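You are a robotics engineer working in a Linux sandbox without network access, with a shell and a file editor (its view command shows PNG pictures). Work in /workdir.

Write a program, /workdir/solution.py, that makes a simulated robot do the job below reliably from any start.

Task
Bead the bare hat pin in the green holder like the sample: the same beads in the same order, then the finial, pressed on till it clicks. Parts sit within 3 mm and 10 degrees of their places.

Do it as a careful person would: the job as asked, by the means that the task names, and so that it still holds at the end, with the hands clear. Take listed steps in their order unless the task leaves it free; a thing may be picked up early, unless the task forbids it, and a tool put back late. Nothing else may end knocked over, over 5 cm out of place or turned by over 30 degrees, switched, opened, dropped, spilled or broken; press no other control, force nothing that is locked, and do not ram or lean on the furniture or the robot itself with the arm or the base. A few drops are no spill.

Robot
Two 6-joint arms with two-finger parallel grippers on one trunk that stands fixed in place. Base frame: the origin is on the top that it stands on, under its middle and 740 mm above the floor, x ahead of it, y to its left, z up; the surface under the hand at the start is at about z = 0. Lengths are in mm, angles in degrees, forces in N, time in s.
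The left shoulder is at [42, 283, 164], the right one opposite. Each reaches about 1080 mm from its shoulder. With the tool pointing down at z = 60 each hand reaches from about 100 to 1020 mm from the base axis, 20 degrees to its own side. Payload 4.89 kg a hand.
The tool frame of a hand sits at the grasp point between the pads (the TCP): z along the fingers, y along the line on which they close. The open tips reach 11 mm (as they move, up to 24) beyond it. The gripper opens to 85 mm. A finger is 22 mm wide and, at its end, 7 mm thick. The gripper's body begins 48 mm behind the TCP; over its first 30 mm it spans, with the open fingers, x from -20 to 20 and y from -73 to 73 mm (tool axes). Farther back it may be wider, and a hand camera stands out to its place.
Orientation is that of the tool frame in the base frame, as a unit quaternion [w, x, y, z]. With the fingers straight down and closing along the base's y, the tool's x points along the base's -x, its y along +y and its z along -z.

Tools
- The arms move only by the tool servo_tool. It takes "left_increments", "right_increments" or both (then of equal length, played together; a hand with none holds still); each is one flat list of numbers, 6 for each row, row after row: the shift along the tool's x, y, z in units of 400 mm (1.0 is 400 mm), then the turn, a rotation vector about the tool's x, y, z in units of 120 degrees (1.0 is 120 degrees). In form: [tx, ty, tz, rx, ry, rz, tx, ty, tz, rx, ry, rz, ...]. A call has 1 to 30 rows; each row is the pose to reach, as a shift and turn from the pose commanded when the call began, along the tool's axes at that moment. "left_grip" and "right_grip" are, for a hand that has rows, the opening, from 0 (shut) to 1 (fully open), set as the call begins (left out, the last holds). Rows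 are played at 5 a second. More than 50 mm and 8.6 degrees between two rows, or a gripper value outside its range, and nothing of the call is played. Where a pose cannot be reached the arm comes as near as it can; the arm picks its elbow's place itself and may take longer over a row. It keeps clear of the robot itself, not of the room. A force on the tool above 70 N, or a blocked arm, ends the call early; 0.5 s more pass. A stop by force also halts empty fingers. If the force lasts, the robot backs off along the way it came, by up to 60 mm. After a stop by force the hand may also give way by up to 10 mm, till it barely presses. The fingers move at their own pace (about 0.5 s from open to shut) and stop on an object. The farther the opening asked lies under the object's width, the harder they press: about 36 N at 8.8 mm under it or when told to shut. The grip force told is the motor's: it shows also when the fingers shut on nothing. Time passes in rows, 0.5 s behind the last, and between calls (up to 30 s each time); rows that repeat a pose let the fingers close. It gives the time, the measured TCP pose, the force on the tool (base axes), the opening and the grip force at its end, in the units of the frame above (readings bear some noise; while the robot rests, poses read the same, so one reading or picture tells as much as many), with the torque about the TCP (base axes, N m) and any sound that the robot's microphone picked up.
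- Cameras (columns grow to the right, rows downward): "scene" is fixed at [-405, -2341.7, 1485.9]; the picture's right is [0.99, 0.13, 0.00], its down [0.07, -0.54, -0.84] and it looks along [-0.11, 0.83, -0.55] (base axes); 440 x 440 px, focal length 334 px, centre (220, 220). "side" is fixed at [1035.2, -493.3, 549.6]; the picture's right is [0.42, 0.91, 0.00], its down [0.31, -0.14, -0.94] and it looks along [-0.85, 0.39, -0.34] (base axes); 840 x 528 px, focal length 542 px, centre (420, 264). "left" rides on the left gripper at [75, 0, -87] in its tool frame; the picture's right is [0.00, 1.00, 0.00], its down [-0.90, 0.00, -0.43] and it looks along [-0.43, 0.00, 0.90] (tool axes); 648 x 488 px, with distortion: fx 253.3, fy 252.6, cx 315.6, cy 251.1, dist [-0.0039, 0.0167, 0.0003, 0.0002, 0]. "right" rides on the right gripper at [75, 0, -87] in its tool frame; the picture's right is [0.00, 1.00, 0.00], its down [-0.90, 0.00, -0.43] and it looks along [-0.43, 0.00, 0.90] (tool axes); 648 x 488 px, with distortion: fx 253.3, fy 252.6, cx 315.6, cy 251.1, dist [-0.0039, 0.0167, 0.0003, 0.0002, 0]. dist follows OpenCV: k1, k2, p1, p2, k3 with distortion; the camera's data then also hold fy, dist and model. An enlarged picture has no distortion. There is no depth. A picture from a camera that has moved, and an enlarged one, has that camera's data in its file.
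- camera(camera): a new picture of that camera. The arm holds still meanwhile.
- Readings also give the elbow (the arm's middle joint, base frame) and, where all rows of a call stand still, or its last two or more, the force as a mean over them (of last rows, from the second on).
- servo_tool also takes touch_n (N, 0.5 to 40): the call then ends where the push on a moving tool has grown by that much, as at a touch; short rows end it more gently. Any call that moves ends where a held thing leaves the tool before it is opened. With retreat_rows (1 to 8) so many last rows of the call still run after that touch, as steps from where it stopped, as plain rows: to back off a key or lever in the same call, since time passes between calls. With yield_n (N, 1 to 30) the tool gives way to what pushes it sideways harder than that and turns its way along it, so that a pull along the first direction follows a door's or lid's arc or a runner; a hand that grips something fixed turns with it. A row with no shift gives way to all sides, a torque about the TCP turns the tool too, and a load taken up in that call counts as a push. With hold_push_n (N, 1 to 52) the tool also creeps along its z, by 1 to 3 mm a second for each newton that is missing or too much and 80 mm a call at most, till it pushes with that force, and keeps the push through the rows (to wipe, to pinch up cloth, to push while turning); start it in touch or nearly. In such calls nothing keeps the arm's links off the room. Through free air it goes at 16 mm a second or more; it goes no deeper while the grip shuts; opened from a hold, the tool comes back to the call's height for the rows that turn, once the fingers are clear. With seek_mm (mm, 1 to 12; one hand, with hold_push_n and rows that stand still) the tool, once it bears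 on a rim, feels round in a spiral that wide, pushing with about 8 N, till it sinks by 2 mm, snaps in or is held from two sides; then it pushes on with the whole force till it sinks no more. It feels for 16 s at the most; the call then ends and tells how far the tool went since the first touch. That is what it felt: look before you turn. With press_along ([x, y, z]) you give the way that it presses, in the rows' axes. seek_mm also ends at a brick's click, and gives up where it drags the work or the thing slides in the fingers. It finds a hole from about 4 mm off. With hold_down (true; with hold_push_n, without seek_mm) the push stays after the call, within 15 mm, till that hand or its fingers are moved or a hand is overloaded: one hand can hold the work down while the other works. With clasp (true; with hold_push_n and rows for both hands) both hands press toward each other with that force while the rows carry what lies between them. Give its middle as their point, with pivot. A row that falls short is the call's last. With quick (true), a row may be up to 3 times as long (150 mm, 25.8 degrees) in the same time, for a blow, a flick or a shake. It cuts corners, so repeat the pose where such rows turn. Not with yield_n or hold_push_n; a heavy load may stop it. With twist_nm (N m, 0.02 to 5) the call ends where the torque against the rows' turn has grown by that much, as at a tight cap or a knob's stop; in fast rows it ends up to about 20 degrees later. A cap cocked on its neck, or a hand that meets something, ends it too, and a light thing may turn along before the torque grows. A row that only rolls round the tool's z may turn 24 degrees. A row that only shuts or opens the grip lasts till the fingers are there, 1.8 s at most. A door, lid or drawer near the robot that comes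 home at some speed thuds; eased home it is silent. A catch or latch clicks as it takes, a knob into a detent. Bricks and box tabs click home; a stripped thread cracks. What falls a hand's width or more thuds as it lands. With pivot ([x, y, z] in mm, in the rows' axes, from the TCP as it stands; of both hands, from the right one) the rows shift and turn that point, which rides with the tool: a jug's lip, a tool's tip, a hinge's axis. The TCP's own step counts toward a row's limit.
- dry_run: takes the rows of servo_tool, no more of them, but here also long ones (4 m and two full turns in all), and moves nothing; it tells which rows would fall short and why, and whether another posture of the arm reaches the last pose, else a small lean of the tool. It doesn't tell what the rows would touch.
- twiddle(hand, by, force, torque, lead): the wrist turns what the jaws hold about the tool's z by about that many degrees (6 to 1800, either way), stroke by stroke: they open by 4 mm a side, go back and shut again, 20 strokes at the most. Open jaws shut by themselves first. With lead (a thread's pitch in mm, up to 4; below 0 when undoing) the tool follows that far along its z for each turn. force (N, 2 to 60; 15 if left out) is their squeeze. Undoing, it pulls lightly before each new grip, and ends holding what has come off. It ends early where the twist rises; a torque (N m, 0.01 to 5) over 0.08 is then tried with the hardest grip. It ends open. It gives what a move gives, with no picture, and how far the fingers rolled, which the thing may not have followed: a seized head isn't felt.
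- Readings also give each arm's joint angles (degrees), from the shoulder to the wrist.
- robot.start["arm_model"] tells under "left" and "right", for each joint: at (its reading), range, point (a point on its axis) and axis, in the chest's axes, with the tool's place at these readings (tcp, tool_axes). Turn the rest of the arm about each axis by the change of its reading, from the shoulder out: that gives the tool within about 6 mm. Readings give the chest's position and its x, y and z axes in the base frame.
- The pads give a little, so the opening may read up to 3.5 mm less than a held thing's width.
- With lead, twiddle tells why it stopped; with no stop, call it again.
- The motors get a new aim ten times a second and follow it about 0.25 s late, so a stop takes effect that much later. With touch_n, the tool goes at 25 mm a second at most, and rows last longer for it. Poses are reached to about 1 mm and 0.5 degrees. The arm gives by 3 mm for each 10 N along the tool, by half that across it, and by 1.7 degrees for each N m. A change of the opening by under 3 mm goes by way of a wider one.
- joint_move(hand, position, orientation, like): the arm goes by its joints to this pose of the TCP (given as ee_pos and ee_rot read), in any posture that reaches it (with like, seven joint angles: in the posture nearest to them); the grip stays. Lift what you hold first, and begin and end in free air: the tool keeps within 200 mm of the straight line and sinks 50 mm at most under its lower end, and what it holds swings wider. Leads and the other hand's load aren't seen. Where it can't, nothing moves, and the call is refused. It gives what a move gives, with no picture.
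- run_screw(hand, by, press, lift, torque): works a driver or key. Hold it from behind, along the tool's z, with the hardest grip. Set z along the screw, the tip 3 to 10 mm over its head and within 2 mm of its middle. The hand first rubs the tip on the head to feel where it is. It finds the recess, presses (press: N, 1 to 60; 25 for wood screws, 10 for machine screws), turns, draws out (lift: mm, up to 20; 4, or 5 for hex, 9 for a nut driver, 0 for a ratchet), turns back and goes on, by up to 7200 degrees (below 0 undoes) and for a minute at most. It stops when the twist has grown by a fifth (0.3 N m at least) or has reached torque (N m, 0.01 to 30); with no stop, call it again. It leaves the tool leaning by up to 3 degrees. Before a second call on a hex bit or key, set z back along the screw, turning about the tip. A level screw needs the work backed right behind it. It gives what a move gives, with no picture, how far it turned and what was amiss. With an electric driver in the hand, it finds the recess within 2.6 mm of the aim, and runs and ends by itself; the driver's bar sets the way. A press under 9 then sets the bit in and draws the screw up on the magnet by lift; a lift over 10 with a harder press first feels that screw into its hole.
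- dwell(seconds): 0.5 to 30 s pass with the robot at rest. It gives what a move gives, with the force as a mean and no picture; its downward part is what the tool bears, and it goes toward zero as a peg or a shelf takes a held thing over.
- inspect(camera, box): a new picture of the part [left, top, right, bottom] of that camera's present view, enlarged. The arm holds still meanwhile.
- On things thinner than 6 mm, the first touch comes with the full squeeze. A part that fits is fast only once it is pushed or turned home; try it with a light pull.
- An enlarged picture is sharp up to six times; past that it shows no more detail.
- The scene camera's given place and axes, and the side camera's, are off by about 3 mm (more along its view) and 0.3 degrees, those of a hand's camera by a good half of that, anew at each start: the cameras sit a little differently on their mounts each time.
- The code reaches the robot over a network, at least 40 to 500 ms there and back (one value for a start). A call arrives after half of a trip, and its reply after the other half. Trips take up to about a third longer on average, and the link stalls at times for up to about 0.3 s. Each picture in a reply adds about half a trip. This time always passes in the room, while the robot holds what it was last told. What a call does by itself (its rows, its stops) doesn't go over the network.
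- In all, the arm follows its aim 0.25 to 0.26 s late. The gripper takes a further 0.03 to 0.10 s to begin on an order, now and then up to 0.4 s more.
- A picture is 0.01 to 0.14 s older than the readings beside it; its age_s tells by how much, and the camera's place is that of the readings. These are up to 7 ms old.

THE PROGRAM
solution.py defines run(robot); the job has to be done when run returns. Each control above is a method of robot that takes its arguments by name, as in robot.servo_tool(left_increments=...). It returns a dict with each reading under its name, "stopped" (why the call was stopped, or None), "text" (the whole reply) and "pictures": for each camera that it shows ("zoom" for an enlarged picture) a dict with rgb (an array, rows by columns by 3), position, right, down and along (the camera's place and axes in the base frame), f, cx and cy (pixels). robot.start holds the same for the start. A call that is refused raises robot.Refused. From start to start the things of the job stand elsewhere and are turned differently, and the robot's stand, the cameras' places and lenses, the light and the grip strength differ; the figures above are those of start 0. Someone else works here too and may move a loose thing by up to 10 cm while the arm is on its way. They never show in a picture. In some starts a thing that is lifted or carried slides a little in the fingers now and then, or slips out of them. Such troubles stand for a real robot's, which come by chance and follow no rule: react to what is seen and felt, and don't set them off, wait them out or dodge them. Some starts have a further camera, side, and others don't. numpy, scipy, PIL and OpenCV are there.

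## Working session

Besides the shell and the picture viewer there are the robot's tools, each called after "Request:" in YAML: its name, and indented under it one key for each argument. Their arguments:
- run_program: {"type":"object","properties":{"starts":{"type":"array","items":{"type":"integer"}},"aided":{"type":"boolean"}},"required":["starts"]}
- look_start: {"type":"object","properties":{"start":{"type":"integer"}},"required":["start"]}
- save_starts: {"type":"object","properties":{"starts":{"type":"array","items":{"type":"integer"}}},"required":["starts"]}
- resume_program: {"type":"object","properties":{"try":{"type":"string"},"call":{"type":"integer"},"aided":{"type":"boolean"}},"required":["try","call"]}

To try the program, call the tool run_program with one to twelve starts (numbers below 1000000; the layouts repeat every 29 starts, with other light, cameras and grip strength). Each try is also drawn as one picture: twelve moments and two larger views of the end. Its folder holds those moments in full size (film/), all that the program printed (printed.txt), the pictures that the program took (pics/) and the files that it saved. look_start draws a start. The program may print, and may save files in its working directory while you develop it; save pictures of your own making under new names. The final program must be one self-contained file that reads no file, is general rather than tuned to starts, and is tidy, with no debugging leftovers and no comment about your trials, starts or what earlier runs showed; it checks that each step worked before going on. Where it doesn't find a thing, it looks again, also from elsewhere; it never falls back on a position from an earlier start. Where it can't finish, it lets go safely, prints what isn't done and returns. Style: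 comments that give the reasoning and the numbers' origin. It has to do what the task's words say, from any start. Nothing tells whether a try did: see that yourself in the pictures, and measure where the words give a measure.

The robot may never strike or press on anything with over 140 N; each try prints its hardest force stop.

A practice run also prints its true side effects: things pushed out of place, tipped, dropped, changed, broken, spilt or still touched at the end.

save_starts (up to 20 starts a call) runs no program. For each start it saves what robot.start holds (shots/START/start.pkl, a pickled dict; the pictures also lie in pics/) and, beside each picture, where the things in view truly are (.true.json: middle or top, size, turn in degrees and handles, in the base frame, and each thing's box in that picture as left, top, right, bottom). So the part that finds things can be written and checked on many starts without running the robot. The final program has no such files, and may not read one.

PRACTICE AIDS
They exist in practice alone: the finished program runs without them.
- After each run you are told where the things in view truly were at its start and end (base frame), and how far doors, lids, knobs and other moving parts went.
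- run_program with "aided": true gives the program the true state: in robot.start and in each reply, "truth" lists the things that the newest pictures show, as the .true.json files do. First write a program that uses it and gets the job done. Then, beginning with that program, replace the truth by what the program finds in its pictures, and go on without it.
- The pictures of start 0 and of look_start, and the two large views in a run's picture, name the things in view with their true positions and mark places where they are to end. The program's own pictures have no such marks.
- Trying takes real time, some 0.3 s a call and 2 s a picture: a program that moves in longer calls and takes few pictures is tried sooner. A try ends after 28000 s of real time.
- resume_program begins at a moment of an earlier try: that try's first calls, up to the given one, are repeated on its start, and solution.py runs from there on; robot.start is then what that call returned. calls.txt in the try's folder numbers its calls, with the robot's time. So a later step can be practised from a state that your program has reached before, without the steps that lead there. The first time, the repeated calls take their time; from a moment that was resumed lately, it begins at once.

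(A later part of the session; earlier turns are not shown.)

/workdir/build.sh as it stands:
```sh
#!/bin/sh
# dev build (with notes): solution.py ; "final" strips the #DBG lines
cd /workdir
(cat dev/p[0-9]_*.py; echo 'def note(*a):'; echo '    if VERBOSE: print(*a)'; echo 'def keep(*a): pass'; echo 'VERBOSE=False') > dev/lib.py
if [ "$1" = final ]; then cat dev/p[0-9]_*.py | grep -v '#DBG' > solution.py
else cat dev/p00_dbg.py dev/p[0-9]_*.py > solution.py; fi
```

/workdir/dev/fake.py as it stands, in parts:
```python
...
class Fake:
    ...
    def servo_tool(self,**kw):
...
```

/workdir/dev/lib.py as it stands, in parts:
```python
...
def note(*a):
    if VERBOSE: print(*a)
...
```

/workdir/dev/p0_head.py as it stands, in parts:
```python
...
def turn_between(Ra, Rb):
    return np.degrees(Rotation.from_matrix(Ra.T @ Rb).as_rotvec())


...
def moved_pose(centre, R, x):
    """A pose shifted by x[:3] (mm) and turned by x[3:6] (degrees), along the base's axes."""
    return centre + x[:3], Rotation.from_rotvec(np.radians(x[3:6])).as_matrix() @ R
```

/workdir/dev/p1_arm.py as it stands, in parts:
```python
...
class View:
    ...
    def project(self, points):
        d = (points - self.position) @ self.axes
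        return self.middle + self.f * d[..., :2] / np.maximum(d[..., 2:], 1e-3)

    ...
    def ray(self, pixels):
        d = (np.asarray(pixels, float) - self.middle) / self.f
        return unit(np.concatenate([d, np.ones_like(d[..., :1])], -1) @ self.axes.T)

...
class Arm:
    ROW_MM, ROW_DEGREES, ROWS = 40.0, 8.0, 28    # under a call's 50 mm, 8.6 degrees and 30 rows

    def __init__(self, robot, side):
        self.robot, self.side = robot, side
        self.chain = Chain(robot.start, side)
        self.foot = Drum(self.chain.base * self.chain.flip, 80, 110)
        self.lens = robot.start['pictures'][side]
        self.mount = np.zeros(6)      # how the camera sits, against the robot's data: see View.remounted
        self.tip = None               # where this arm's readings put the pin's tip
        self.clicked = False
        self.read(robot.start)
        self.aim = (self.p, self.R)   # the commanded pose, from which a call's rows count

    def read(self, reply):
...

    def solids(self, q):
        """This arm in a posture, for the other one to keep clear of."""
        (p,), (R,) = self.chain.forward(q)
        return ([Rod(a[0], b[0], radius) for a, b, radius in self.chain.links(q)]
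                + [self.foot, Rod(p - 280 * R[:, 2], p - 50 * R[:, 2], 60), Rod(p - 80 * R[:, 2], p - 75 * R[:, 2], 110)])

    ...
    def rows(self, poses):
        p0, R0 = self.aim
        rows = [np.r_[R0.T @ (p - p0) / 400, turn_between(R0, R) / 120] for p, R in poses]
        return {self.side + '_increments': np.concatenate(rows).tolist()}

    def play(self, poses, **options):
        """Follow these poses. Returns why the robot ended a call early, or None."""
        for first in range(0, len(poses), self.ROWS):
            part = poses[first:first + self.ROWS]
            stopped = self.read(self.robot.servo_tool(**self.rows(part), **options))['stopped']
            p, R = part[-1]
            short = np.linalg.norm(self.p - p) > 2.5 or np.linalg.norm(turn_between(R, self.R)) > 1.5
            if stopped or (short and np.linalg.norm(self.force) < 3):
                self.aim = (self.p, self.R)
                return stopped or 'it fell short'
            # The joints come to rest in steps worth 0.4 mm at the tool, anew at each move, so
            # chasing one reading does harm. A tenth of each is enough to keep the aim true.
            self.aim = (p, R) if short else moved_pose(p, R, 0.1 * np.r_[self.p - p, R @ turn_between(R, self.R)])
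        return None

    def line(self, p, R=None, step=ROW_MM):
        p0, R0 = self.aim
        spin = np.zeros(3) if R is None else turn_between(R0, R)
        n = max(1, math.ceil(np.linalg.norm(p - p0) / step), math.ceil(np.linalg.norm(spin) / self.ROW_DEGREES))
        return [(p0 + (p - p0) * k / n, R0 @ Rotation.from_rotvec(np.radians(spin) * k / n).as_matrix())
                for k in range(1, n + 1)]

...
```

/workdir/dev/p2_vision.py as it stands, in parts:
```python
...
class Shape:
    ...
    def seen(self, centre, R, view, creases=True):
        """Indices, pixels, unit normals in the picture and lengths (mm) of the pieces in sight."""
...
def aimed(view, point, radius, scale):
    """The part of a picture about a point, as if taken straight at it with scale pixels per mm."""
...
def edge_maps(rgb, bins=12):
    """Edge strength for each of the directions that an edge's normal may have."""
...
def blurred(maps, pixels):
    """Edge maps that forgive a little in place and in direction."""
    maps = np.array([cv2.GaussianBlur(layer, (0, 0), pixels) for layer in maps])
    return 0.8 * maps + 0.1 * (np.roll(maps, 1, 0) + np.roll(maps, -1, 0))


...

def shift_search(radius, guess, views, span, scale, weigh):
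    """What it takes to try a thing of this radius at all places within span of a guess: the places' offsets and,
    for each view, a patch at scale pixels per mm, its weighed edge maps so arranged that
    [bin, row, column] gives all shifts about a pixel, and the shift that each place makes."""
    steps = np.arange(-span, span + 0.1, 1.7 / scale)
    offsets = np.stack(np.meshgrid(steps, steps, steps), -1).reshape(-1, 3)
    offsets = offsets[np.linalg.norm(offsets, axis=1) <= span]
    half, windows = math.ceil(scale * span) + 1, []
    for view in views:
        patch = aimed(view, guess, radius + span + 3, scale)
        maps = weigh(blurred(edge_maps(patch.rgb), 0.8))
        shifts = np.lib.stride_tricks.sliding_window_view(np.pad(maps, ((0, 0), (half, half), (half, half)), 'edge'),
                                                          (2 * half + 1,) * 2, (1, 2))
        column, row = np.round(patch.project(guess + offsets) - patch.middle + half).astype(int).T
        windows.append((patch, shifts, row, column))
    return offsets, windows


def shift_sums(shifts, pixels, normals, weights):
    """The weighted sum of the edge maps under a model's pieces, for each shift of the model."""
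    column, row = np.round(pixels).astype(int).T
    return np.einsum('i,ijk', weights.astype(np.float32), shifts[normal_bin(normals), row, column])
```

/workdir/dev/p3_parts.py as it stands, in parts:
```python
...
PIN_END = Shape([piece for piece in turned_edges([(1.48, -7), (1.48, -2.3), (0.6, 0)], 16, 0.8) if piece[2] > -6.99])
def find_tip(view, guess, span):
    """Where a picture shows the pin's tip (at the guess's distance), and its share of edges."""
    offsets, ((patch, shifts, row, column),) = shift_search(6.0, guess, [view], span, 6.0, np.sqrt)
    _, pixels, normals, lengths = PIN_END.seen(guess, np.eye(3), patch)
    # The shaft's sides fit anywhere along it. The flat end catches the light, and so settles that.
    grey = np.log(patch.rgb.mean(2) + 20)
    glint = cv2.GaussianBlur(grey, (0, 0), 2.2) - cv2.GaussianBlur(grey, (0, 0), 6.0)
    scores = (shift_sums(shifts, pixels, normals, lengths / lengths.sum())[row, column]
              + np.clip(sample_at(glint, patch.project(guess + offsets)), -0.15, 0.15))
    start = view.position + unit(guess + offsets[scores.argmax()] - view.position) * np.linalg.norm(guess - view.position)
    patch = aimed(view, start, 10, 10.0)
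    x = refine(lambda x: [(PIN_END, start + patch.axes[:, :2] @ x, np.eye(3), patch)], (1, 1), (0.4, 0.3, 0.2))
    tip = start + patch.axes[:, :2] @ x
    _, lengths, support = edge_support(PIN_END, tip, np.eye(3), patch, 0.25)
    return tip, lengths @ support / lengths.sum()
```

```bash
cd /workdir && cat dev/p6_job.py
```

```text
# ---------------------------------------------------------------------------------------------
# The job
# ---------------------------------------------------------------------------------------------

# The idle arm stands folded up and faces back, which turns its shoulder away from the workplace.
PARKED = np.array([-160.0, 0, 35, 35, 90, 0])


class Job:
    def __init__(self, robot):
        self.arms = [Arm(robot, 'right'), Arm(robot, 'left')]
        self.room = Room(self.arms)
        self.order = None       # the sample's beads, from the bottom up
        self.leads = {}         # for each kind, places at which one may lie, likeliest first
        self.held = None        # (kind, middle, R in the tool frame, the grasp)
        self.failed = []        # grasps that did not work
        self.searches = 0

    # -- Moving and looking ---------------------------------------------------------------------

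    def other(self, arm):
        return self.arms[arm is self.arms[0]]

    def solids(self, arm=None, without=None):
        """What the working arm has to keep clear of, or another arm once it is the working one."""
        other = self.other(arm or self.arm)
        return self.room.solids(without) + other.solids(PARKED if other is self.arm else other.q)

    def travel(self, p, R):
        load = np.r_[self.held[1], self.held[0].radius] if self.held else None
        return self.arm.travel(p, R, self.solids(), load)

    def park(self):
        (p,), (R,) = self.arm.chain.forward(PARKED)
        if np.linalg.norm(self.arm.p - p) > 5 and not self.travel(p, R):
            raise Trouble(f'the {self.arm.side} arm has no free way to stand back')

    def use(self, arm):
        """Make this the working arm."""
        if arm is not self.arm:
            self.park()
            self.arm = arm
            self.room.tip = self.room.tip if arm.tip is None else arm.tip
        if arm.tip is None and self.room.tip is not None:
            self.calibrate()

    def viewpoints(self, arm, point, directions, distances, hiders):
        """Poses of an arm that show a point from one of these directions, the handiest first."""
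        grid = list(itertools.product(np.reshape(directions, (-1, 3)), distances))
        eyes = point + np.array([direction * distance for direction, distance in grid])
        eyes = eyes[in_sight(eyes, point, hiders + self.other(arm).solids(PARKED))]
        R = np.concatenate([tool_axes(np.arange(-180.0, 180, 20), lean) for lean in (-25.0, 0.0, 20.0, 40.0)])
        d = np.einsum('ei,rij->erj', point - eyes, R @ CAMERA_AXES)
        # In the upper middle of the picture, which the fingers leave free.
        e, r = np.nonzero((np.abs(d[..., 0]) < 0.45 * d[..., 2]) & (d[..., 1] > -0.6 * d[..., 2]) & (d[..., 1] < 0))
        p, R = eyes[e] - R[r] @ CAMERA_AT, R[r]
        q = arm.chain.inverse(p, R)
        cost = np.abs(q - arm.q).max(1) + 0.5 * np.linalg.norm(eyes[e] - point, axis=1)
        order, solids = np.argsort(cost)[:np.isfinite(cost).sum()], self.solids(arm)
        for first in range(0, len(order), 100):
            k = order[first:first + 100]
            yield from ((p[i], R[i]) for i in k[arm.gaps(q[k], arm.width, solids) > 20])

    def view(self, point, radius, directions, distances, hiders=None):
        """A picture of what lies about a point, from one of these directions; None if there is none."""
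        hiders = self.room.tall() if hiders is None else hiders
        for p, R in itertools.islice(self.viewpoints(self.arm, point, directions, distances, hiders), 0, 12, 3):
            if self.travel(p, R):
                return self.arm.look(point, radius)
        return None

    # -- Getting to know the bench --------------------------------------------------------------

    def overview(self, shift=0.0):
        """Eight pictures of the workplace, from four stations well above the sample's card."""
        views, R = [], tool_axes(0.0)
        mirror = 1 if self.arm.side == 'right' else -1
        for x, y, ahead, across in ((450, -190, 0, (-320, 30)), (165, -190, -20, (-320, 30)),
                                    (165, 70, -20, (220, -180)), (450, 70, 0, (220, -180))):
            eye = np.array([x + shift, mirror * y + shift, 440.0])
            if self.travel(eye - R @ CAMERA_AT, R):
                views += [self.arm.look(np.array([x + ahead, mirror * v, 0.0]), 200) for v in across]
        return views

    def survey(self):
        """Find the holder, the sample, the boards and the loose parts."""
        room, views = self.room, []
        for arm, shift in itertools.product(self.arms, (0.0, 60.0)):
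            self.arm = self.other(arm)
            self.use(arm)
            views = self.overview(shift) + (views if shift else [])
            plates, feet = (find_slabs(views, *slab) if views else [] for slab in (PLATE, FOOT))
            if plates and feet:
                break
        else:
            raise Trouble('the green holder and the sample were not both found')
        room.plate, room.foot, room.boards = plates[0], facing(feet[0], views), find_slabs(views, *BOARD)
        room.tip = np.r_[room.plate.centre[:2], TIP]
        self.calibrate()
        views = [view.remounted(self.arm.mount) for view in views]
        room.plate, room.foot, *room.boards = (fit_slab(slab, views) for slab in [room.plate, room.foot] + room.boards)
        self.take_stock(views, BEADS + [FINIAL])

    def calibrate(self):
        """A camera sits up to 4 mm from where the robot says, and a hole has 0.7 mm to spare. So
        look at the pin's tip from all sides, and solve for both the tip and the camera's seat."""
        arm, room, sights = self.arm, self.room, []
        spread = np.array([2, 2, 2, 0.2, 0.2, 0.2, 4, 4, 1.5])
        # Yaw and lean of the hand, the tip's place in the picture (as tangents) and its distance.
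        stations = ((100, 0, 0, 0, 165), (50, 35, 0, -0.6, 130), (20, 10, 0, -0.1, 300), (0, 0, 0, 0, 165),
                    (-30, 0, 0.55, -0.2, 150), (-70, 10, -0.55, -0.3, 150), (-110, 0, 0, 0, 165), (-150, 20, 0, -0.3, 165))
        for extra in (0, 25):
            for yaw, lean, right, down, distance in stations:
                R = tool_axes(yaw + extra + np.array([0.0, -15, 15, -30, 30, -50, 50]), float(lean))
                p = room.tip - R @ (CAMERA_AT + CAMERA_AXES @ unit([right, down, 1]) * (distance + extra))
                free = (arm.pose_gaps(p, R, arm.width, self.solids()) > 18) & in_sight(p + R @ CAMERA_AT, room.tip, room.sample())
                if free.any() and self.travel(p[free][0], R[free][0]):
                    view = arm.look(room.tip, 20)
                    seen, share = find_tip(view, room.tip, 10.0)
                    note('   tip', yaw, seen - room.tip, round(share, 2))  #DBG
                    if share > 0.4:
                        sights.append((view, view.project(seen)))

            def misses(x):
                return np.array([(view.remounted(x[:6]).project(room.tip + x[6:]) - pixel) / view.scale(room.tip)
                                 for view, pixel in sights]).reshape(-1, 2)

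            x = least_squares(lambda x: np.r_[misses(x).ravel() / 0.25, x / spread], np.zeros(9), loss='soft_l1').x
            note('calibrated', arm.side, x, np.linalg.norm(misses(x), axis=1))  #DBG
            if (np.linalg.norm(misses(x), axis=1) < 0.7).sum() >= 6:
                arm.mount, arm.tip = x[:6], room.tip + x[6:]
                room.tip = arm.tip
                return
        raise Trouble(f"the {arm.side} camera could not make out the pin's tip")

    def take_stock(self, views, kinds):
        """Note where parts of these kinds seem to lie. Where two kinds claim one place, the
        better score stands in the room, but the other is still worth a closer look."""
        room, claims = self.room, []
        for kind in kinds:
            found = spot(kind, views, room, [] if kind.bead else
                         [part for part in room.parts if part.kind.bead] + [part for score, part in claims if score > 0.45])
            self.leads[kind] = [part for score, part in found if score > 0.1][:5]
            claims += [(score, part) for score, part in found[:3 if kind.bead else 1] if score > (0.4 if kind.bead else 0.25)]
            note('   spot', kind.name, [(round(float(s), 2), p.centre.round().tolist()) for s, p in found[:3]])  #DBG
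        for _, part in sorted(claims, key=lambda claim: claim[0]):
            room.put(part)

    def read_sample(self):
        """The sample's beads from the bottom up, as two pictures from different sides agree."""
        foot, readings = self.room.foot, []
        for side, slant in ((-20, 58), (20, 58), (0, 45), (-45, 55), (45, 55), (0, 68)):
            view = self.view(np.r_[foot.centre[:2], 140], 65, heading(foot.yaw - 90 + side + np.array([0, -8, 8]), slant),
                             (190, 240, 290, 340), self.room.pin() + MAST)
            if view is None:
                continue
            beads, z = [], STOPPER
            while (kind := bead_on_pin(view, np.r_[foot.centre[:2], z])) is not None:
                beads.append(kind)
                z += kind.height
            note('sample', [kind.name for kind in beads])  #DBG
            # The beads fill the pin up to the finial; a shorter reading needs a third picture.
            if beads and readings.count(beads) >= (1 if z > FINIAL_SEAT - 10 else 2):
                return beads
            readings.append(beads)
        raise Trouble("the sample's beads could not be read")

    # -- Finding a part -------------------------------------------------------------------------

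    def measure(self, lead):
        """Close pictures of a place from several sides. The part there, or None if it is not of
        the lead's kind."""
        kind, guess, views = lead.kind, lead.centre, []
        directions = np.vstack([heading(np.arange(0.0, 360, 20), slant) for slant in (12, 32, 45, 58)])
        part, good = None, False
        while len(views) < 5:
            # From straight above, the finial mirrors the bench and has hardly an outline.
            fresh = directions[directions[:, 2] < (0.9 if kind is FINIAL or not views else 1)]
            apart = np.min([angle(fresh, view.position - guess) for view in views] + [np.full(len(fresh), 90)], 0)
            view = next(filter(None, (self.view(guess, 28, fresh[apart > least], (180, 230, 290, 360))
                                      for least in (55, 35, 18) if (apart > least).any())), None)
            if view is None:
                break
            views.append(view)
            part, edges, rim, colour = locate(kind, guess, views, 10.0)
            note('   measure', kind.name, len(views), part.centre, round(angle(part.R[:, 2], UP)), np.round([edges, rim, colour], 2))  #DBG
            good = edges > 0.48 and colour > 0.4 and (rim > 0.5 or not kind.bead)
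            if good and len(views) > 1 or edges < 0.38 or colour < 0.15:
                break
        if not good or len(views) < 2:
            return None
        axis = part.R[:, 2] * (np.sign(part.R[2, 2]) if kind.bead else 1)
        if angle(axis, UP) < 8:       # then it stands on its end, and the rest is noise
            part.R = turn(UP, math.degrees(math.atan2(part.R[1, 0], part.R[0, 0])))
        return part

    def check_lead(self, lead):
        """Look closely at a lead, with an arm that could take it, and note what is there."""
        upright = Part(lead.kind, lead.centre, lead.R if lead.measured else np.eye(3))
        if not lead.measured:
            upright.centre = np.r_[lead.centre[:2], self.room.ground(lead.centre) + lead.kind.height / 2]
        costs = [min([grasp.cost for grasp in itertools.islice(self.grasps(arm, upright, False, rough=True), 1)] + [9])
                 + (0 if arm is self.arm else 1.5) for arm in self.arms]
        self.use(self.arms[np.argmin(costs)])
        part = self.measure(lead)
        self.room.parts = [other for other in self.room.parts if other is not lead]
        if part:
            self.room.put(part)
        return part

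    def search(self, kind, near):
        """Take new pictures: about a place if one is given, else of the whole workplace, from
        another side and with the other arm each time."""
        if near is not None:
            spot_on_table = np.r_[np.clip(near[:2], WORKPLACE.low[:2], WORKPLACE.high[:2]), 0]
            views = [self.view(spot_on_table, 170, heading(azimuth + np.arange(-60.0, 61, 30), 25), (380, 440), [])
                     for azimuth in (180, 300, 60)]
        else:
            self.searches += 1
            self.use(self.arms[self.searches % 2])
            azimuths = 180 + 100 * ((self.searches + 1) // 2 - 1) + np.arange(-60.0, 61, 30)
            views = self.overview(25.0 * (self.searches // 2)) if self.searches < 3 else [
                self.view(np.array([x, y, 0.0]), 170, heading(azimuths, 30), (380, 440), [])
                for x, ys in ((70, (-300, -100, 100, 300)), (290, (330, 110, -110, -330)), (510, (-330, -110, 110, 330))) for y in ys]
        self.take_stock([view for view in views if view], [kind])

    def find(self, kind, near):
        """A part of this kind, measured. near is where one was last seen, if it has gone astray."""
        for round_ in range(7):
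            leads, self.leads[kind] = self.leads.get(kind, []), []
            for k, lead in enumerate(leads):
                part = self.check_lead(lead)
                if part:
                    self.leads[kind] = [other for other in leads[k + 1:] if np.linalg.norm(other.centre - part.centre) > 12]
                    return part
                near = lead.centre if near is None and k == 0 else near
                if round_ == 0 and k >= (0 if kind.bead else 2):
                    break
            self.search(kind, near if round_ == 0 else None)
        raise Trouble(f'no {kind.name} was found')

    # -- Handling a part ------------------------------------------------------------------------

    def grasps(self, arm, part, to_thread, rough=False):
        solids = [solid for solid in self.solids(arm) if not isinstance(solid, Part)
                  or not rough and np.linalg.norm(solid.centre - part.centre) > 11]
        for grasp in plan_grasps(arm, part, solids, to_thread):
            if any(side == arm.side and np.linalg.norm(p - grasp.p) < 15 and np.linalg.norm(turn_between(R, grasp.R)) < 20
                   for side, p, R in self.failed):
                continue
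            middle, axis = upended(part.centre, part.R, part.kind, (grasp.p, grasp.R))
            if not to_thread or plan_threading(arm, self.room, part.kind, middle, axis, solids, np.arange(-180.0, 180, 45)):
                yield grasp

    def holding(self):
        """The pads give by up to 3.5 mm; empty, the fingers would be 9 mm narrower than the part."""
        return self.held is not None and self.arm.width > self.held[3].width - 5

    def pick(self, part, to_thread):
        """Take a measured part. False if the working arm has no way to."""
        arm, kind = self.arm, part.kind
        for grasp in itertools.islice(self.grasps(arm, part, to_thread), 6):
            back = grasp.p - APPROACH * grasp.R[:, 2]
            self.failed.append((arm.side, grasp.p, grasp.R))      # till it has worked
            arm.grip(grasp.opening)
            if self.travel(back, grasp.R) and arm.reaches([(grasp.p, grasp.R)]):
                break
        else:
            return False
        note('grasp', arm.side, kind.name, round(grasp.cost, 2), 'z', grasp.R[:, 2], 'y', grasp.R[:, 1], 'at', grasp.R.T @ (part.centre - grasp.p), grasp.opening)  #DBG
        # One more look, from this very posture: the part may have been moved meanwhile.
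        patch = aimed(arm.look(part.centre, 20), part.centre, kind.radius + 6, 6.0)
        shift = np.r_[refine(lambda x: [(kind.shape, part.centre + [*x, 0], part.R, patch)], (2, 2), (2, 1.4, 1, 0.6, 0.4)), 0]
        seen = Part(kind, part.centre + shift, part.R, measured=True)
        note('   confirm', shift, np.round(seen.edge_shares(patch, 0.35)[:2], 2), seen.colour_share(patch))  #DBG
        if seen.edge_shares(patch, 0.35)[0] < 0.42 or seen.colour_share(patch) < 0.25:
            self.failed.pop()
            raise Trouble(f'the {kind.name} is no longer where it was')
        p = grasp.p + shift
        if not arm.feel(p, 4.0):
            if np.linalg.norm(arm.p - p) > 2.0:
                arm.move(back, step=10)
                raise Trouble(f'the hand met something on its way to the {kind.name}')
            arm.move(arm.aim[0] + 0.8 * UP)
        arm.grip(grasp.width - 9)
        self.held = (kind, arm.R.T @ (seen.centre - arm.p) * [1, 0, 1], arm.R.T @ part.R, grasp)
        note('   gripped', arm.width, arm.p - p, arm.force)  #DBG
        if abs(arm.width - grasp.width + 1) > 3:
            self.held = None
            arm.grip(grasp.opening)
            arm.move(back, step=10)
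            raise Trouble(f'the fingers did not close on the {kind.name} as they should')
        self.room.parts = [other for other in self.room.parts if other is not part]
        self.failed.pop()
        if arm.feel(arm.aim[0] + LIFT * UP, 10.0):
            arm.move(back + LIFT * UP, step=15)
        if not self.holding():
            raise Trouble(f'the {kind.name} slipped out of the fingers')
        return True

    def put_down(self):
        """Set the held part down as it lay, on the nearest spot with room all round."""
        arm, (kind, middle, attitude, grasp) = self.arm, self.held
        spots = GRID[::10, ::10].reshape(-1, 3)
        spots = spots[(spots[:, 0] > 150) & (spots[:, 0] < 560) & (np.abs(spots[:, 1]) < 300)]
        spots = spots[clearance(spots[:, None] + 10 * UP, 0, self.solids(), 50) > 45]
        height = 0.3 - (kind.corners @ (grasp.R @ attitude)[2]).min()
        for place, yaw in itertools.product(spots[np.argsort(np.linalg.norm(spots - arm.p, axis=1))[:40]], (0.0, -45.0, 45.0, -90.0, 90.0)):
            R = turn(UP, yaw) @ grasp.R
            p = place + height * UP - R @ middle
            way = [p + up * UP for up in (2, 15, APPROACH)]
            if arm.pose_gaps(way, R, grasp.opening, self.solids()).min() > 1 and self.travel(way[-1], R):
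                arm.feel(p - 1.0 * UP, 3.0)
                arm.grip(grasp.opening)
                self.held = None
                part = Part(kind, place + height * UP, R @ attitude)
                self.room.put(part)
                self.leads[kind].insert(0, part)
                arm.move(way[-1], step=10)
                return
        raise Trouble(f'there is no free place for the {kind.name}')

    def fetch(self, part):
        """Take a part so that it can be threaded. True if that is done; where the part lies too
        close to something, move it or its neighbour to a free place first, and return False."""
        neighbours = [other for other in self.room.parts if 0 < np.linalg.norm(other.centre - part.centre) < 40]
        neighbours = [other if other.measured else self.check_lead(other) for other in neighbours]
        movable = [other for other in neighbours if other and other.kind in self.order + [FINIAL]]
        for thing, to_thread in [(part, True), (part, False)] + [(other, False) for other in movable]:
            for arm in (self.arm, self.other(self.arm)):
                if next(self.grasps(arm, thing, to_thread), None) is None:
                    continue
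                if arm is not self.arm:     # the two arms' readings differ by a millimetre or two
                    self.use(arm)
                    thing = self.measure(thing)
                    if thing is None:
                        raise Trouble(f'the {arm.side} camera does not make out the part')
                    self.room.put(thing)
                if self.pick(thing, to_thread):
                    if thing.kind is not part.kind or np.linalg.norm(thing.centre - part.centre) > 11:
                        self.leads[part.kind].insert(0, part)
                    if not to_thread:
                        self.put_down()
                    return to_thread
        raise Trouble(f'neither hand can get at the {part.kind.name}')

    def line_up(self):
        """Bring the held part near the pin, and see in one picture where both it and the tip are.
        Returns the tool's pose with the hole right on the tip, and how low the part may go."""
        arm, room = self.arm, self.room
        for _ in range(4):
            kind, middle, attitude, grasp = self.held
            axis = upended(middle, attitude, kind, (np.zeros(3), np.eye(3)))[1]
            for R, lowest in plan_threading(arm, room, kind, middle, axis, self.solids())[:6]:
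                p = standoff(arm, room, kind, middle, R, self.solids())
                if p is not None and self.travel(p, R):
                    break
            else:
                raise Trouble(f'the {kind.name} cannot be brought over the pin as it is held')
            view = arm.look((room.tip + p + R @ middle) / 2, 26)
            part, edges = in_fingers(Part(kind, arm.p + arm.R @ middle, arm.R @ attitude), arm.R[:, 1], view)
            seen, share = find_tip(view, room.tip, 3.0)
            tip = view.at_height(view.project(seen), room.tip[2]) if share > 0.45 else room.tip
            self.held = (kind, arm.R.T @ (part.centre - arm.p), arm.R.T @ part.R, grasp)
            tilt = min(angle(part.R[:, 2], UP), angle(part.R[:, 2], -UP) if kind.bead else 180)
            note('   in hand', self.held[1] - middle, 'ray', round(float(unit(part.centre - view.position) @ arm.R @ (self.held[1] - middle)), 2), 'tilt', round(tilt, 1), 'edges', round(edges, 2), 'tip', tip - room.tip, round(share, 2), 'lowest', lowest)  #DBG
            if not self.holding():
                raise Trouble(f'the {kind.name} slipped out of the fingers')
            if edges < 0.35:
                self.held = (kind, middle, attitude, grasp)
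            elif tilt < 3.5:        # over a 20 mm bead, that uses up the hole's play
                return tip - R @ self.held[1] + kind.height / 2 * UP, R, lowest
        raise Trouble(f'the {kind.name} is not clearly seen in the fingers')

    def thread(self):
        """Put the held part on the pin and let go; the finial is pressed on first."""
        arm, room, kind = self.arm, self.room, self.held[0]
        # The tip finds a hole from 1.6 mm off (the finial's from 1.2). After two misses, feel
        # about: first toward and away from the camera, which it judges least well.
        for aside in ((0, 0), (0, 0), (1.2, 0), (-1.2, 0), (0, 1.2), (0, -1.2), (2.4, 0), (-2.4, 0)):
            p, R, lowest = self.line_up()
            across = unit(R[:, 1] * [1, 1, 0])
            p = p + aside[0] * np.cross(across, UP) + aside[1] * across
            arm.clicked = False
            entered = not arm.move(p + 4 * UP, step=12) and (arm.feel(p - 6 * UP, 4.0, 1.5) or arm.p[2] < p[2] - 3.5)
            note('   entry', entered, arm.p - p, arm.force, arm.clicked)  #DBG
            if not self.holding():
                raise Trouble(f'the {kind.name} slipped out of the fingers')
            if entered:
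                break
            arm.move(p + 8 * UP, step=8)
        else:
            raise Trouble(f'the {kind.name} did not go onto the pin')
        bottom = p - (TIP + kind.height / 2 - lowest) * UP
        if kind.bead:
            arm.feel(bottom, 6.0)
        else:
            # The arm gives 3 mm for each 10 N, so aim that much past the seat.
            for force in (10.0, 20.0, 35.0):
                arm.feel(bottom - (2 + 0.3 * force) * UP, force, 1.0)
                note('   press', force, arm.p - bottom, arm.clicked)  #DBG
                if arm.clicked:
                    break
        note('   lowered', arm.p - bottom, arm.force)  #DBG
        arm.grip(kind.width + 10)
        self.held = None
        self.rise(p[2] + (20 if kind.bead else 45))

    def rise(self, z):
        if self.arm.move(np.r_[self.arm.aim[0][:2], z], step=12):
            raise Trouble('the hand could not rise from the pin')

    def is_on(self, kind):
        """Whether a look (or two) shows such a bead on top of those on the pin."""
        room = self.room
        base = room.on_pin(room.stack_top())
        azimuths = np.arange(0.0, 360, 20)
        for slant in (40, 55):
            view = self.view(base + kind.height / 2 * UP, 30, heading(azimuths, slant), (200, 250, 300), room.sample() + MAST)
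            if view and bead_on_pin(view, base) is kind:
                return True
        return False

    def add(self, kind):
        """One part onto the pin, with new tries after a mishap."""
        near, trouble = None, None
        for _ in range(7):
            try:
                if not self.holding():
                    part = self.find(kind, near)
                    near = part.centre
                    if not self.fetch(part):
                        continue
                self.thread()
                near = self.room.tip
                if self.is_on(kind) if kind.bead else self.arm.clicked:
                    self.room.stack.append(kind)
                    return
                raise Trouble(f'the {kind.name} is not seen on the pin' if kind.bead else 'the finial did not click')
            except Trouble as error:
                trouble = error
                note('TROUBLE', error)  #DBG
                if self.held:
                    near = self.arm.p
                    if self.holding():
                        self.put_down()
                    else:
                        self.held, self.leads[kind] = None, []
                elif not self.leads[kind] and near is None:
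                    raise
        raise Trouble(f'{trouble}, at the last of seven tries')

    def do(self):
        self.survey()
        self.order = self.read_sample()
        for kind in self.order + [FINIAL]:
            self.add(kind)

    def finish(self):
        """Leave nothing in the hand, and stand back."""
        if self.holding():
            self.put_down()
        self.park()


def run(robot):
    job = Job(robot)
    for step in (job.do, job.finish):
        try:
            step()
        except (Trouble, robot.Refused) as trouble:
            done = ', '.join(kind.name for kind in job.room.stack) or 'nothing'
            print(f'Not done: {trouble}. On the pin: {done}.')
    note('END', [kind.name for kind in job.room.stack])  #DBG
```

Request:
run_program:
  starts: [1,4,0]

```text
start 1: the program ran to its end; ended at 9 s after 2 calls; force stops 0; side effects: none; picture: runs/013_start1/film.png
truly, at the start (base frame, mm): gold wheel bead middle [132.0, 16.0, 5.0], turned -179.0 degrees; teal barrel bead middle [272.0, -102.0, 18.0], turned -169.0 degrees; white round bead middle [167.0, -48.0, 9.0], turned 35.0 degrees; pink cube bead middle [152.0, -91.0, 8.0], turned 117.0 degrees; purple faceted bead middle [369.0, 191.0, 7.0], turned 53.0 degrees; gold wheel bead middle [365.0, -167.0, 5.0], turned -58.0 degrees; pin finial middle [95.0, -124.0, 13.0], turned 103.0 degrees; red round bead middle [270.0, -288.0, 19.0], turned -90.0 degrees; sample hat pin middle [369.0, -35.0, 115.0], turned -107.0 degrees; bare hat pin middle [250.0, -60.0, 100.0], turned -90.0 degrees; bead board middle [240.0, -260.0, 8.0], turned -90.0 degrees; orange barrel bead middle [210.0, -260.0, 20.0], turned -90.0 degrees
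truly, at the end (base frame, mm): gold wheel bead middle [132.0, 16.0, 5.0], turned -179.0 degrees; teal barrel bead middle [272.0, -102.0, 18.0], turned -169.0 degrees; white round bead middle [167.0, -48.0, 9.0], turned 35.0 degrees; pink cube bead middle [152.0, -91.0, 8.0], turned 117.0 degrees; purple faceted bead middle [369.0, 191.0, 7.0], turned 53.0 degrees; gold wheel bead middle [365.0, -167.0, 5.0], turned -58.0 degrees; pin finial middle [95.0, -124.0, 13.0], turned 103.0 degrees; red round bead middle [270.0, -288.0, 19.0], turned -90.0 degrees; sample hat pin middle [369.0, -35.0, 115.0], turned -107.0 degrees; bare hat pin middle [250.0, -60.0, 100.0], turned -90.0 degrees; bead board middle [240.0, -260.0, 8.0], turned -90.0 degrees; orange barrel bead middle [210.0, -260.0, 20.0], turned -90.0 degrees
Not done: the left arm did not reach its pose (it fell short). On the pin: nothing.

start 4: the program ran to its end; ended at 10 s after 2 calls; force stops 0; side effects: none; picture: runs/013_start4/film.png
truly, at the start (base frame, mm): gold wheel bead middle [458.0, -58.0, 5.0], turned 119.0 degrees; teal barrel bead middle [345.0, -19.0, 18.0], turned 83.0 degrees; white round bead middle [440.0, 63.0, 9.0], turned 68.0 degrees; pink cube bead middle [253.0, -176.0, 8.0], turned -46.0 degrees; purple faceted bead middle [271.0, -66.0, 7.0], turned -175.0 degrees; gold wheel bead middle [418.0, -55.0, 5.0], turned 164.0 degrees; pin finial middle [279.0, 93.0, 23.0], turned 167.0 degrees; sample hat pin middle [468.0, -158.0, 115.0], turned -68.0 degrees; bare hat pin middle [350.0, -60.0, 100.0], turned -90.0 degrees; red round bead middle [370.0, -288.0, 19.0], turned -90.0 degrees; orange barrel bead middle [310.0, -260.0, 20.0],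 turned -90.0 degrees; bead board middle [340.0, -260.0, 8.0], turned -90.0 degrees; bead board middle [315.0, 130.0, 8.0], turned -85.0 degrees; blue cube bead middle [285.0, 127.0, 18.0], turned -85.0 degrees
truly, at the end (base frame, mm): gold wheel bead middle [458.0, -58.0, 5.0], turned 119.0 degrees; teal barrel bead middle [345.0, -19.0, 18.0], turned 83.0 degrees; white round bead middle [440.0, 63.0, 9.0], turned 68.0 degrees; pink cube bead middle [253.0, -176.0, 8.0], turned -46.0 degrees; purple faceted bead middle [271.0, -66.0, 7.0], turned -175.0 degrees; gold wheel bead middle [418.0, -55.0, 5.0], turned 164.0 degrees; pin finial middle [279.0, 93.0, 23.0], turned 167.0 degrees; sample hat pin middle [468.0, -158.0, 115.0], turned -68.0 degrees; bare hat pin middle [350.0, -60.0, 100.0], turned -90.0 degrees; red round bead middle [370.0, -288.0, 19.0], turned -90.0 degrees; orange barrel bead middle [310.0, -260.0, 20.0], turned -90.0 degrees; bead board middle [340.0, -260.0, 8.0], turned -90.0 degrees
Not done: the left arm did not reach its pose (it fell short). On the pin: nothing.

start 0: the program crashed; ended at 44 s after 16 calls; force stops 0; side effects: none; picture: runs/013_start0/film.png
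truly, at the start (base frame, mm): gold wheel bead middle [244.0, -116.0, 5.0], turned 151.0 degrees; teal barrel bead middle [252.0, -316.0, 20.0], turned -137.0 degrees; white round bead middle [249.0, 234.0, 9.0], turned -53.0 degrees; purple faceted bead middle [53.0, 132.0, 7.0], turned -167.0 degrees; gold wheel bead middle [293.0, -436.0, 15.0], turned 110.0 degrees; pin finial middle [202.0, -152.0, 13.0], turned 103.0 degrees; bare hat pin middle [300.0, -110.0, 100.0], turned -90.0 degrees; sample hat pin middle [416.0, -68.0, 115.0], turned -69.0 degrees; red round bead middle [350.0, -360.0, 19.0], turned -66.0 degrees
truly, at the end (base frame, mm): gold wheel bead middle [244.0, -116.0, 5.0], turned 151.0 degrees; teal barrel bead middle [252.0, -316.0, 20.0], turned -137.0 degrees; white round bead middle [249.0, 234.0, 9.0], turned -53.0 degrees; pink cube bead middle [227.0, -77.0, 8.0], turned 15.0 degrees; purple faceted bead middle [53.0, 132.0, 7.0], turned -167.0 degrees; gold wheel bead middle [293.0, -436.0, 15.0], turned 110.0 degrees; pin finial middle [202.0, -152.0, 13.0], turned 103.0 degrees; bare hat pin middle [300.0, -110.0, 100.0], turned -90.0 degrees; sample hat pin middle [416.0, -68.0, 115.0], turned -69.0 degrees; blue cube bead middle [260.0, 90.0, 18.0], turned -90.0 degrees; bead board middle [290.0, 90.0, 8.0], turned -90.0 degrees; orange barrel bead middle [284.0, -359.0, 20.0], turned -66.0 degrees; bead board middle [311.0, -347.0, 8.0], turned -66.0 degrees; red round bead middle [350.0, -360.0, 19.0], turned -66.0 degrees
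Traceback (most recent call last):
  File "solution.py", line 1614, in run
    step()
    ~~~~^^
  File "solution.py", line 1598, in do
    self.survey()
    ~~~~~~~~~~~^^
  File "solution.py", line 1243, in survey
    self.calibrate()
    ~~~~~~~~~~~~~~^^
  File "solution.py", line 1263, in calibrate
    seen, share = find_tip(view, room.tip, 10.0)
                  ~~~~~~~~^^^^^^^^^^^^^^^^^^^^^^
  File "solution.py", line 846, in find_tip
    + np.clip(sample_at(glint, patch.project(guess + offsets)), -0.15, 0.15))
              ~~~~~~~~~^^^^^^^^^^^^^^^^^^^^^^^^^^^^^^^^^^^^^^^
  File "solution.py", line 551, in sample_at
    values = cv2.remap(image, flat, None, cv2.INTER_LINEAR, borderMode=cv2.BORDER_REPLICATE)
cv2.error: OpenCV(4.12.0) /io/opencv/modules/imgproc/src/imgwarp.cpp:1713: error: (-215:Assertion failed) dst.cols < SHRT_MAX && dst.rows < SHRT_MAX && src.cols < SHRT_MAX && src.rows < SHRT_MAX in function 'remap'
```

```bash
cd /workdir && ls runs/013_start1 runs/013_start0 && cat runs/013_start1/calls.txt | cut -c1-1500; echo; cat runs/013_start0/calls.txt | cut -c1-300; cat runs/013_start0/log.txt
```

```text
runs/013_start0:
calls.txt
film
film.png
kept.pkl
log.txt
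pics
printed.txt
solution.py

runs/013_start1:
calls.txt
film
film.png
log.txt
pics
printed.txt
solution.py
1 6.3 s servo_tool
2 9.2 s servo_tool

1 6.4 s servo_tool
2 9.8 s servo_tool
3 12.1 s servo_tool
4 12.4 s inspect
5 12.9 s inspect
6 16.4 s servo_tool
7 17.0 s inspect
8 17.4 s inspect
9 21.1 s servo_tool
10 21.4 s inspect
11 21.9 s inspect
12 25.3 s servo_tool
13 25.8 s inspect
14 26.3 s inspect
15 43.5 s servo_tool
16 43.8 s inspect
[8 6s]    slab (90, 60, 8) [ 301.52 -108.14    4.  ] 90 0.52
[8 11s]    slab (110, 60, 40) [416.37 -66.4   20.  ] 112 0.29
[8 14s]    slab (170, 120, 10) [291.23  91.85   5.  ] 90 0.72
[8 14s]    slab (170, 120, 10) [ 311.58 -343.91    5.  ] 114 0.64
```

View /workdir/runs/013_start1/film.png

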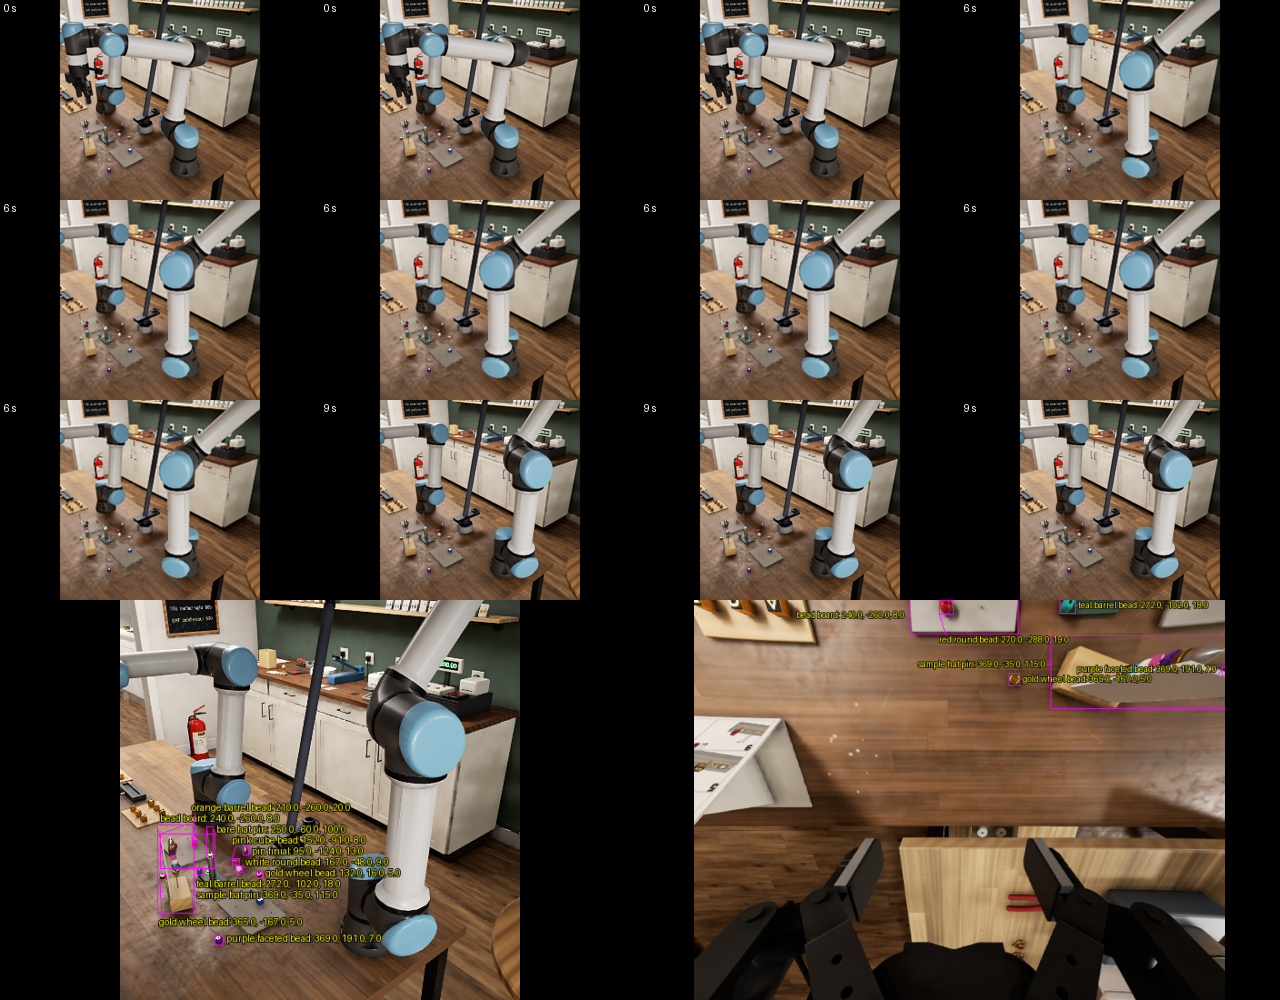

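```bash
cd /workdir && python3 - <<'EOF'
import re
def sub(path, a, b, n=1):
    s=open(path).read()
    assert s.count(a)>=1, (path, a)
    open(path,'w').write(s.replace(a,b) if n==0 else s.replace(a,b,n))
sub('dev/p1_arm.py', """        self.aim = (self.p, self.R)   # the commanded pose, from which a call's rows count
""", """        self.reset_aim()
""")
sub('dev/p1_arm.py', """    def solids(self, q):""", '''    def reset_aim(self):
        """Rows count from the commanded pose, which is not told: keep an estimate of it."""
        self.aim, self.doubt = (self.p, self.R), 4 * self.REST_NOISE

    def follow_aim(self, p, R):
        """A Kalman step. The joints come to rest a little off, anew at each move, so chasing one
        reading would do harm; but an error in the aim's turn grows with the way gone."""
        carried = np.eye(6)
        carried[:3, 3:] = np.radians(np.cross(np.eye(3), p - self.aim[0])).T
        doubt = carried @ self.doubt @ carried.T + 0.01 * self.REST_NOISE
        gain = doubt @ np.linalg.inv(doubt + self.REST_NOISE)
        self.aim = moved_pose(p, R, gain @ np.r_[self.p - p, R @ turn_between(R, self.R)])
        self.doubt = doubt - gain @ doubt

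    def solids(self, q):''')
sub('dev/p1_arm.py', """    ROW_MM, ROW_DEGREES, ROWS = 40.0, 8.0, 28    # under a call's 50 mm, 8.6 degrees and 30 rows
""", """    ROW_MM, ROW_DEGREES, ROWS = 40.0, 8.0, 28    # under a call's 50 mm, 8.6 degrees and 30 rows
    REST_NOISE = np.diag([0.4] * 3 + [0.07] * 3) ** 2    # scatter of the pose at rest, mm and degrees
""")
s=open('dev/p1_arm.py').read()
a=s.index("    def play(self"); b=s.index("    def line(self")
s=s[:a]+'''    def play(self, poses, **options):
        """Follow these poses. Returns why the arm did not get to the last one, or None."""
        for first in range(0, len(poses), self.ROWS):
            part = poses[first:first + self.ROWS]
            p, R = part[-1]
            reply = self.read(self.robot.servo_tool(**self.rows(part), **options))
            note('      play', self.side, len(part), 'miss', self.p - p, R @ turn_between(R, self.R), 'force', self.force, reply['stopped'] or '', 'SHORT' if 'short' in reply['text'] else '', reply.get('heard') or '')  #DBG
            if reply['stopped'] or np.linalg.norm(self.p - p) > 12 or np.linalg.norm(turn_between(R, self.R)) > 3:
                note('      text', reply['text'][:400].replace('\\n', ' | '), list(reply))  #DBG
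                self.reset_aim()
                return reply['stopped'] or 'it fell short'
            if np.linalg.norm(self.force) < 3:
                self.follow_aim(p, R)
            else:       # under a load the arm gives, and the reading says little about the aim
                self.aim = (p, R)
        return None

'''+s[b:]
open('dev/p1_arm.py','w').write(s)

s=open('dev/p2_vision.py').read()
a=s.index("def shift_search("); b=s.index("def shift_sums(")
s=s[:a]+'''def shift_window(view, guess, radius, span, scale, weigh):
    """A patch about a thing of this radius, at scale pixels per mm, and its weighed edge maps so
    arranged that [bin, row, column] gives all shifts about a pixel, out to span mm."""
    half = math.ceil(scale * span) + 1
    patch = aimed(view, guess, radius + span + 3, scale)
    maps = np.pad(weigh(blurred(edge_maps(patch.rgb), 0.8)), ((0, 0), (half, half), (half, half)), 'edge')
    return patch, np.lib.stride_tricks.sliding_window_view(maps, (2 * half + 1,) * 2, (1, 2))


def shift_search(radius, guess, views, span, scale, weigh):
    """The offsets of all places within span of a guess and, for each view, its shift window and
    the shift that each place makes in it."""
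    steps = np.arange(-span, span + 0.1, 1.7 / scale)
    offsets = np.stack(np.meshgrid(steps, steps, steps), -1).reshape(-1, 3)
    offsets = offsets[np.linalg.norm(offsets, axis=1) <= span]
    windows = []
    for view in views:
        patch, shifts = shift_window(view, guess, radius, span, scale, weigh)
        column, row = np.round(patch.project(guess + offsets) - patch.middle + shifts.shape[-1] // 2).astype(int).T
        windows.append((patch, shifts, row, column))
    return offsets, windows


'''+s[b:]
open('dev/p2_vision.py','w').write(s)

s=open('dev/p3_parts.py').read()
a=s.index("    offsets, ((patch, shifts, row, column),)"); b=s.index("    patch = aimed(view, start, 10, 10.0)")
s=s[:a]+'''    patch, shifts = shift_window(view, guess, 6.0, span, 6.0, np.sqrt)
    _, pixels, normals, lengths = PIN_END.seen(guess, np.eye(3), patch)
    # The shaft's sides fit anywhere along it. The flat end catches the light, and so settles that.
    grey = np.log(patch.rgb.mean(2) + 20)
    glint = cv2.GaussianBlur(grey, (0, 0), 2.2) - cv2.GaussianBlur(grey, (0, 0), 6.0)
    rim = (len(glint) - shifts.shape[-1]) // 2
    scores = shift_sums(shifts, pixels, normals, lengths / lengths.sum()) + glint[rim:-rim, rim:-rim].clip(-0.15, 0.15)
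    row, column = np.unravel_index(scores.argmax(), scores.shape)
    start = view.position + patch.ray((column + rim, row + rim)) * np.linalg.norm(guess - view.position)
'''+s[b:]
open('dev/p3_parts.py','w').write(s)
EOF
./build.sh && cat dev/fake.py dev/u.py && ls runs/011_start0 runs/011_start0/pics | head -80
```

```text
from u import *
import lib
from lib import Rotation
def truth_of(s):
    T={}
    for f in glob.glob(f'/workdir/shots/{s}/pics/*.true.json'):
        for t in json.load(open(f))['things']:
            if 'size' in t: T[(t['name'],tuple(t['centre']))]=t
    return list(T.values())
class Fake:
    class Refused(Exception): pass
    def __init__(self,s,truth=None):
        self.start=ld(f'/workdir/shots/{s}/start.pkl'); self.start['truth']=truth or truth_of(s)
        self.ch={k:lib.Chain(self.start,k) for k in('left','right')}
        self.pose={k:(np.array(self.start[k+'_ee_pos']),lib.TOOL_DOWN) for k in self.ch}
        self.w={k:85. for k in self.ch}; self.rows=0; self.calls=0; self.pics=0
    def rep(self):
        r=dict(stopped=None,text='')
        for k,(p,R) in self.pose.items():
            x,y,z,w=Rotation.from_matrix(R).as_quat()
            q=self.ch[k].inverse(p,R)[0]; assert not np.isnan(q).any(),(k,p)
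            r.update({k+'_ee_pos':list(p),k+'_ee_rot':[w,x,y,z],k+'_joint angles':list(np.insert(q,2,0)),k+'_grip_width':self.w[k],k+'_force':[0,0,0]})
        return r
    def servo_tool(self,**kw):
        self.calls+=1
        for k in self.ch:
            if k+'_increments' in kw:
                rows=np.reshape(kw[k+'_increments'],(-1,6)); p0,R0=self.pose[k]; self.rows+=len(rows); assert len(rows)<=30
                for r in rows:
                    p,R=p0+R0@r[:3]*400,R0@Rotation.from_rotvec(np.radians(r[3:]*120)).as_matrix()
                    assert np.linalg.norm(p-self.pose[k][0])<=50 and np.linalg.norm(lib.turn_between(R,self.pose[k][1]))<=8.6
                    self.pose[k]=(p,R)
            if k+'_grip' in kw: self.w[k]=kw[k+'_grip']*85
        return self.rep()
    def inspect(self,camera,box):
        self.pics+=1
        p,R=self.pose[camera]; A=R@lib.CAMERA_AXES; s=648/(box[2]-box[0])
        return dict(pictures=dict(zoom=dict(position=p+R@lib.CAMERA_AT,right=A[:,0],down=A[:,1],along=A[:,2],f=253.3*s,cx=(315.6-box[0])*s,cy=(251.1-box[1])*s,rgb=np.zeros((488,648,3),np.uint8))))
    def camera(self,camera): return {}
import pickle,numpy as np,cv2,sys,glob,json
sys.path.insert(0,'/workdir'); sys.path.insert(0,'/workdir/dev')
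from mont import mont
np.set_printoptions(precision=2,suppress=True,linewidth=170)
def ld(f): return pickle.load(open(f,'rb'))
def ray(p,u,v):
    d=p['along']+p['right']*(u-p['cx'])/p['f']+p['down']*(v-p['cy'])/p.get('fy',p['f']); return d/np.linalg.norm(d)
def hit(p,u,v,n,P):
    d=ray(p,u,v);n=np.array(n,float); return p['position']+d*((np.array(P)-p['position'])@n)/(d@n)
def load_run(d,View):
    L=ld(d+'/log.pkl')
    F=sorted(glob.glob(d+'/pics/*_zoom.png')); assert len(F)==len(L['log']),(len(F),len(L['log']))
    for e,f in zip(L['log'],F):
        e['view']=View(*e['cam'],cv2.imread(f)[...,::-1].copy())
    return L
def bgr(v): return np.ascontiguousarray(v.rgb[...,::-1])

def crop(v,P,r=18,n=180,img=None):
    c=v.project(np.asarray(P,float)); k=v.scale(np.asarray(P,float))*r/(n/2)
    return cv2.warpAffine(bgr(v) if img is None else img,np.array([[k,0,c[0]-n/2*k],[0,k,c[1]-n/2*k]]),(n,n),flags=cv2.WARP_INVERSE_MAP|cv2.INTER_LINEAR)
runs/011_start0:
calls.txt
film
film.png
log.pkl
pics
printed.txt
solution.py

runs/011_start0/pics:
000_left.json
000_left.png
000_right.json
000_right.png
000_scene.json
000_scene.png
000_side.json
000_side.png
007_zoom.json
007_zoom.png
010_zoom.json
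010_zoom.png
013_zoom.json
013_zoom.png
015_zoom.json
015_zoom.png
021_zoom.json
021_zoom.png
028_zoom.json
028_zoom.png
030_zoom.json
030_zoom.png
034_zoom.json
034_zoom.png
036_zoom.json
036_zoom.png
045_zoom.json
045_zoom.png
053_zoom.json
053_zoom.png
056_zoom.json
056_zoom.png
058_zoom.json
058_zoom.png
066_zoom.json
066_zoom.png
072_zoom.json
072_zoom.png
074_zoom.json
074_zoom.png
078_zoom.json
078_zoom.png
081_zoom.json
081_zoom.png
090_zoom.json
090_zoom.png
097_zoom.json
097_zoom.png
099_zoom.json
099_zoom.png
101_zoom.json
101_zoom.png
108_zoom.json
108_zoom.png
114_zoom.json
114_zoom.png
122_zoom.json
122_zoom.png
125_zoom.json
125_zoom.png
```

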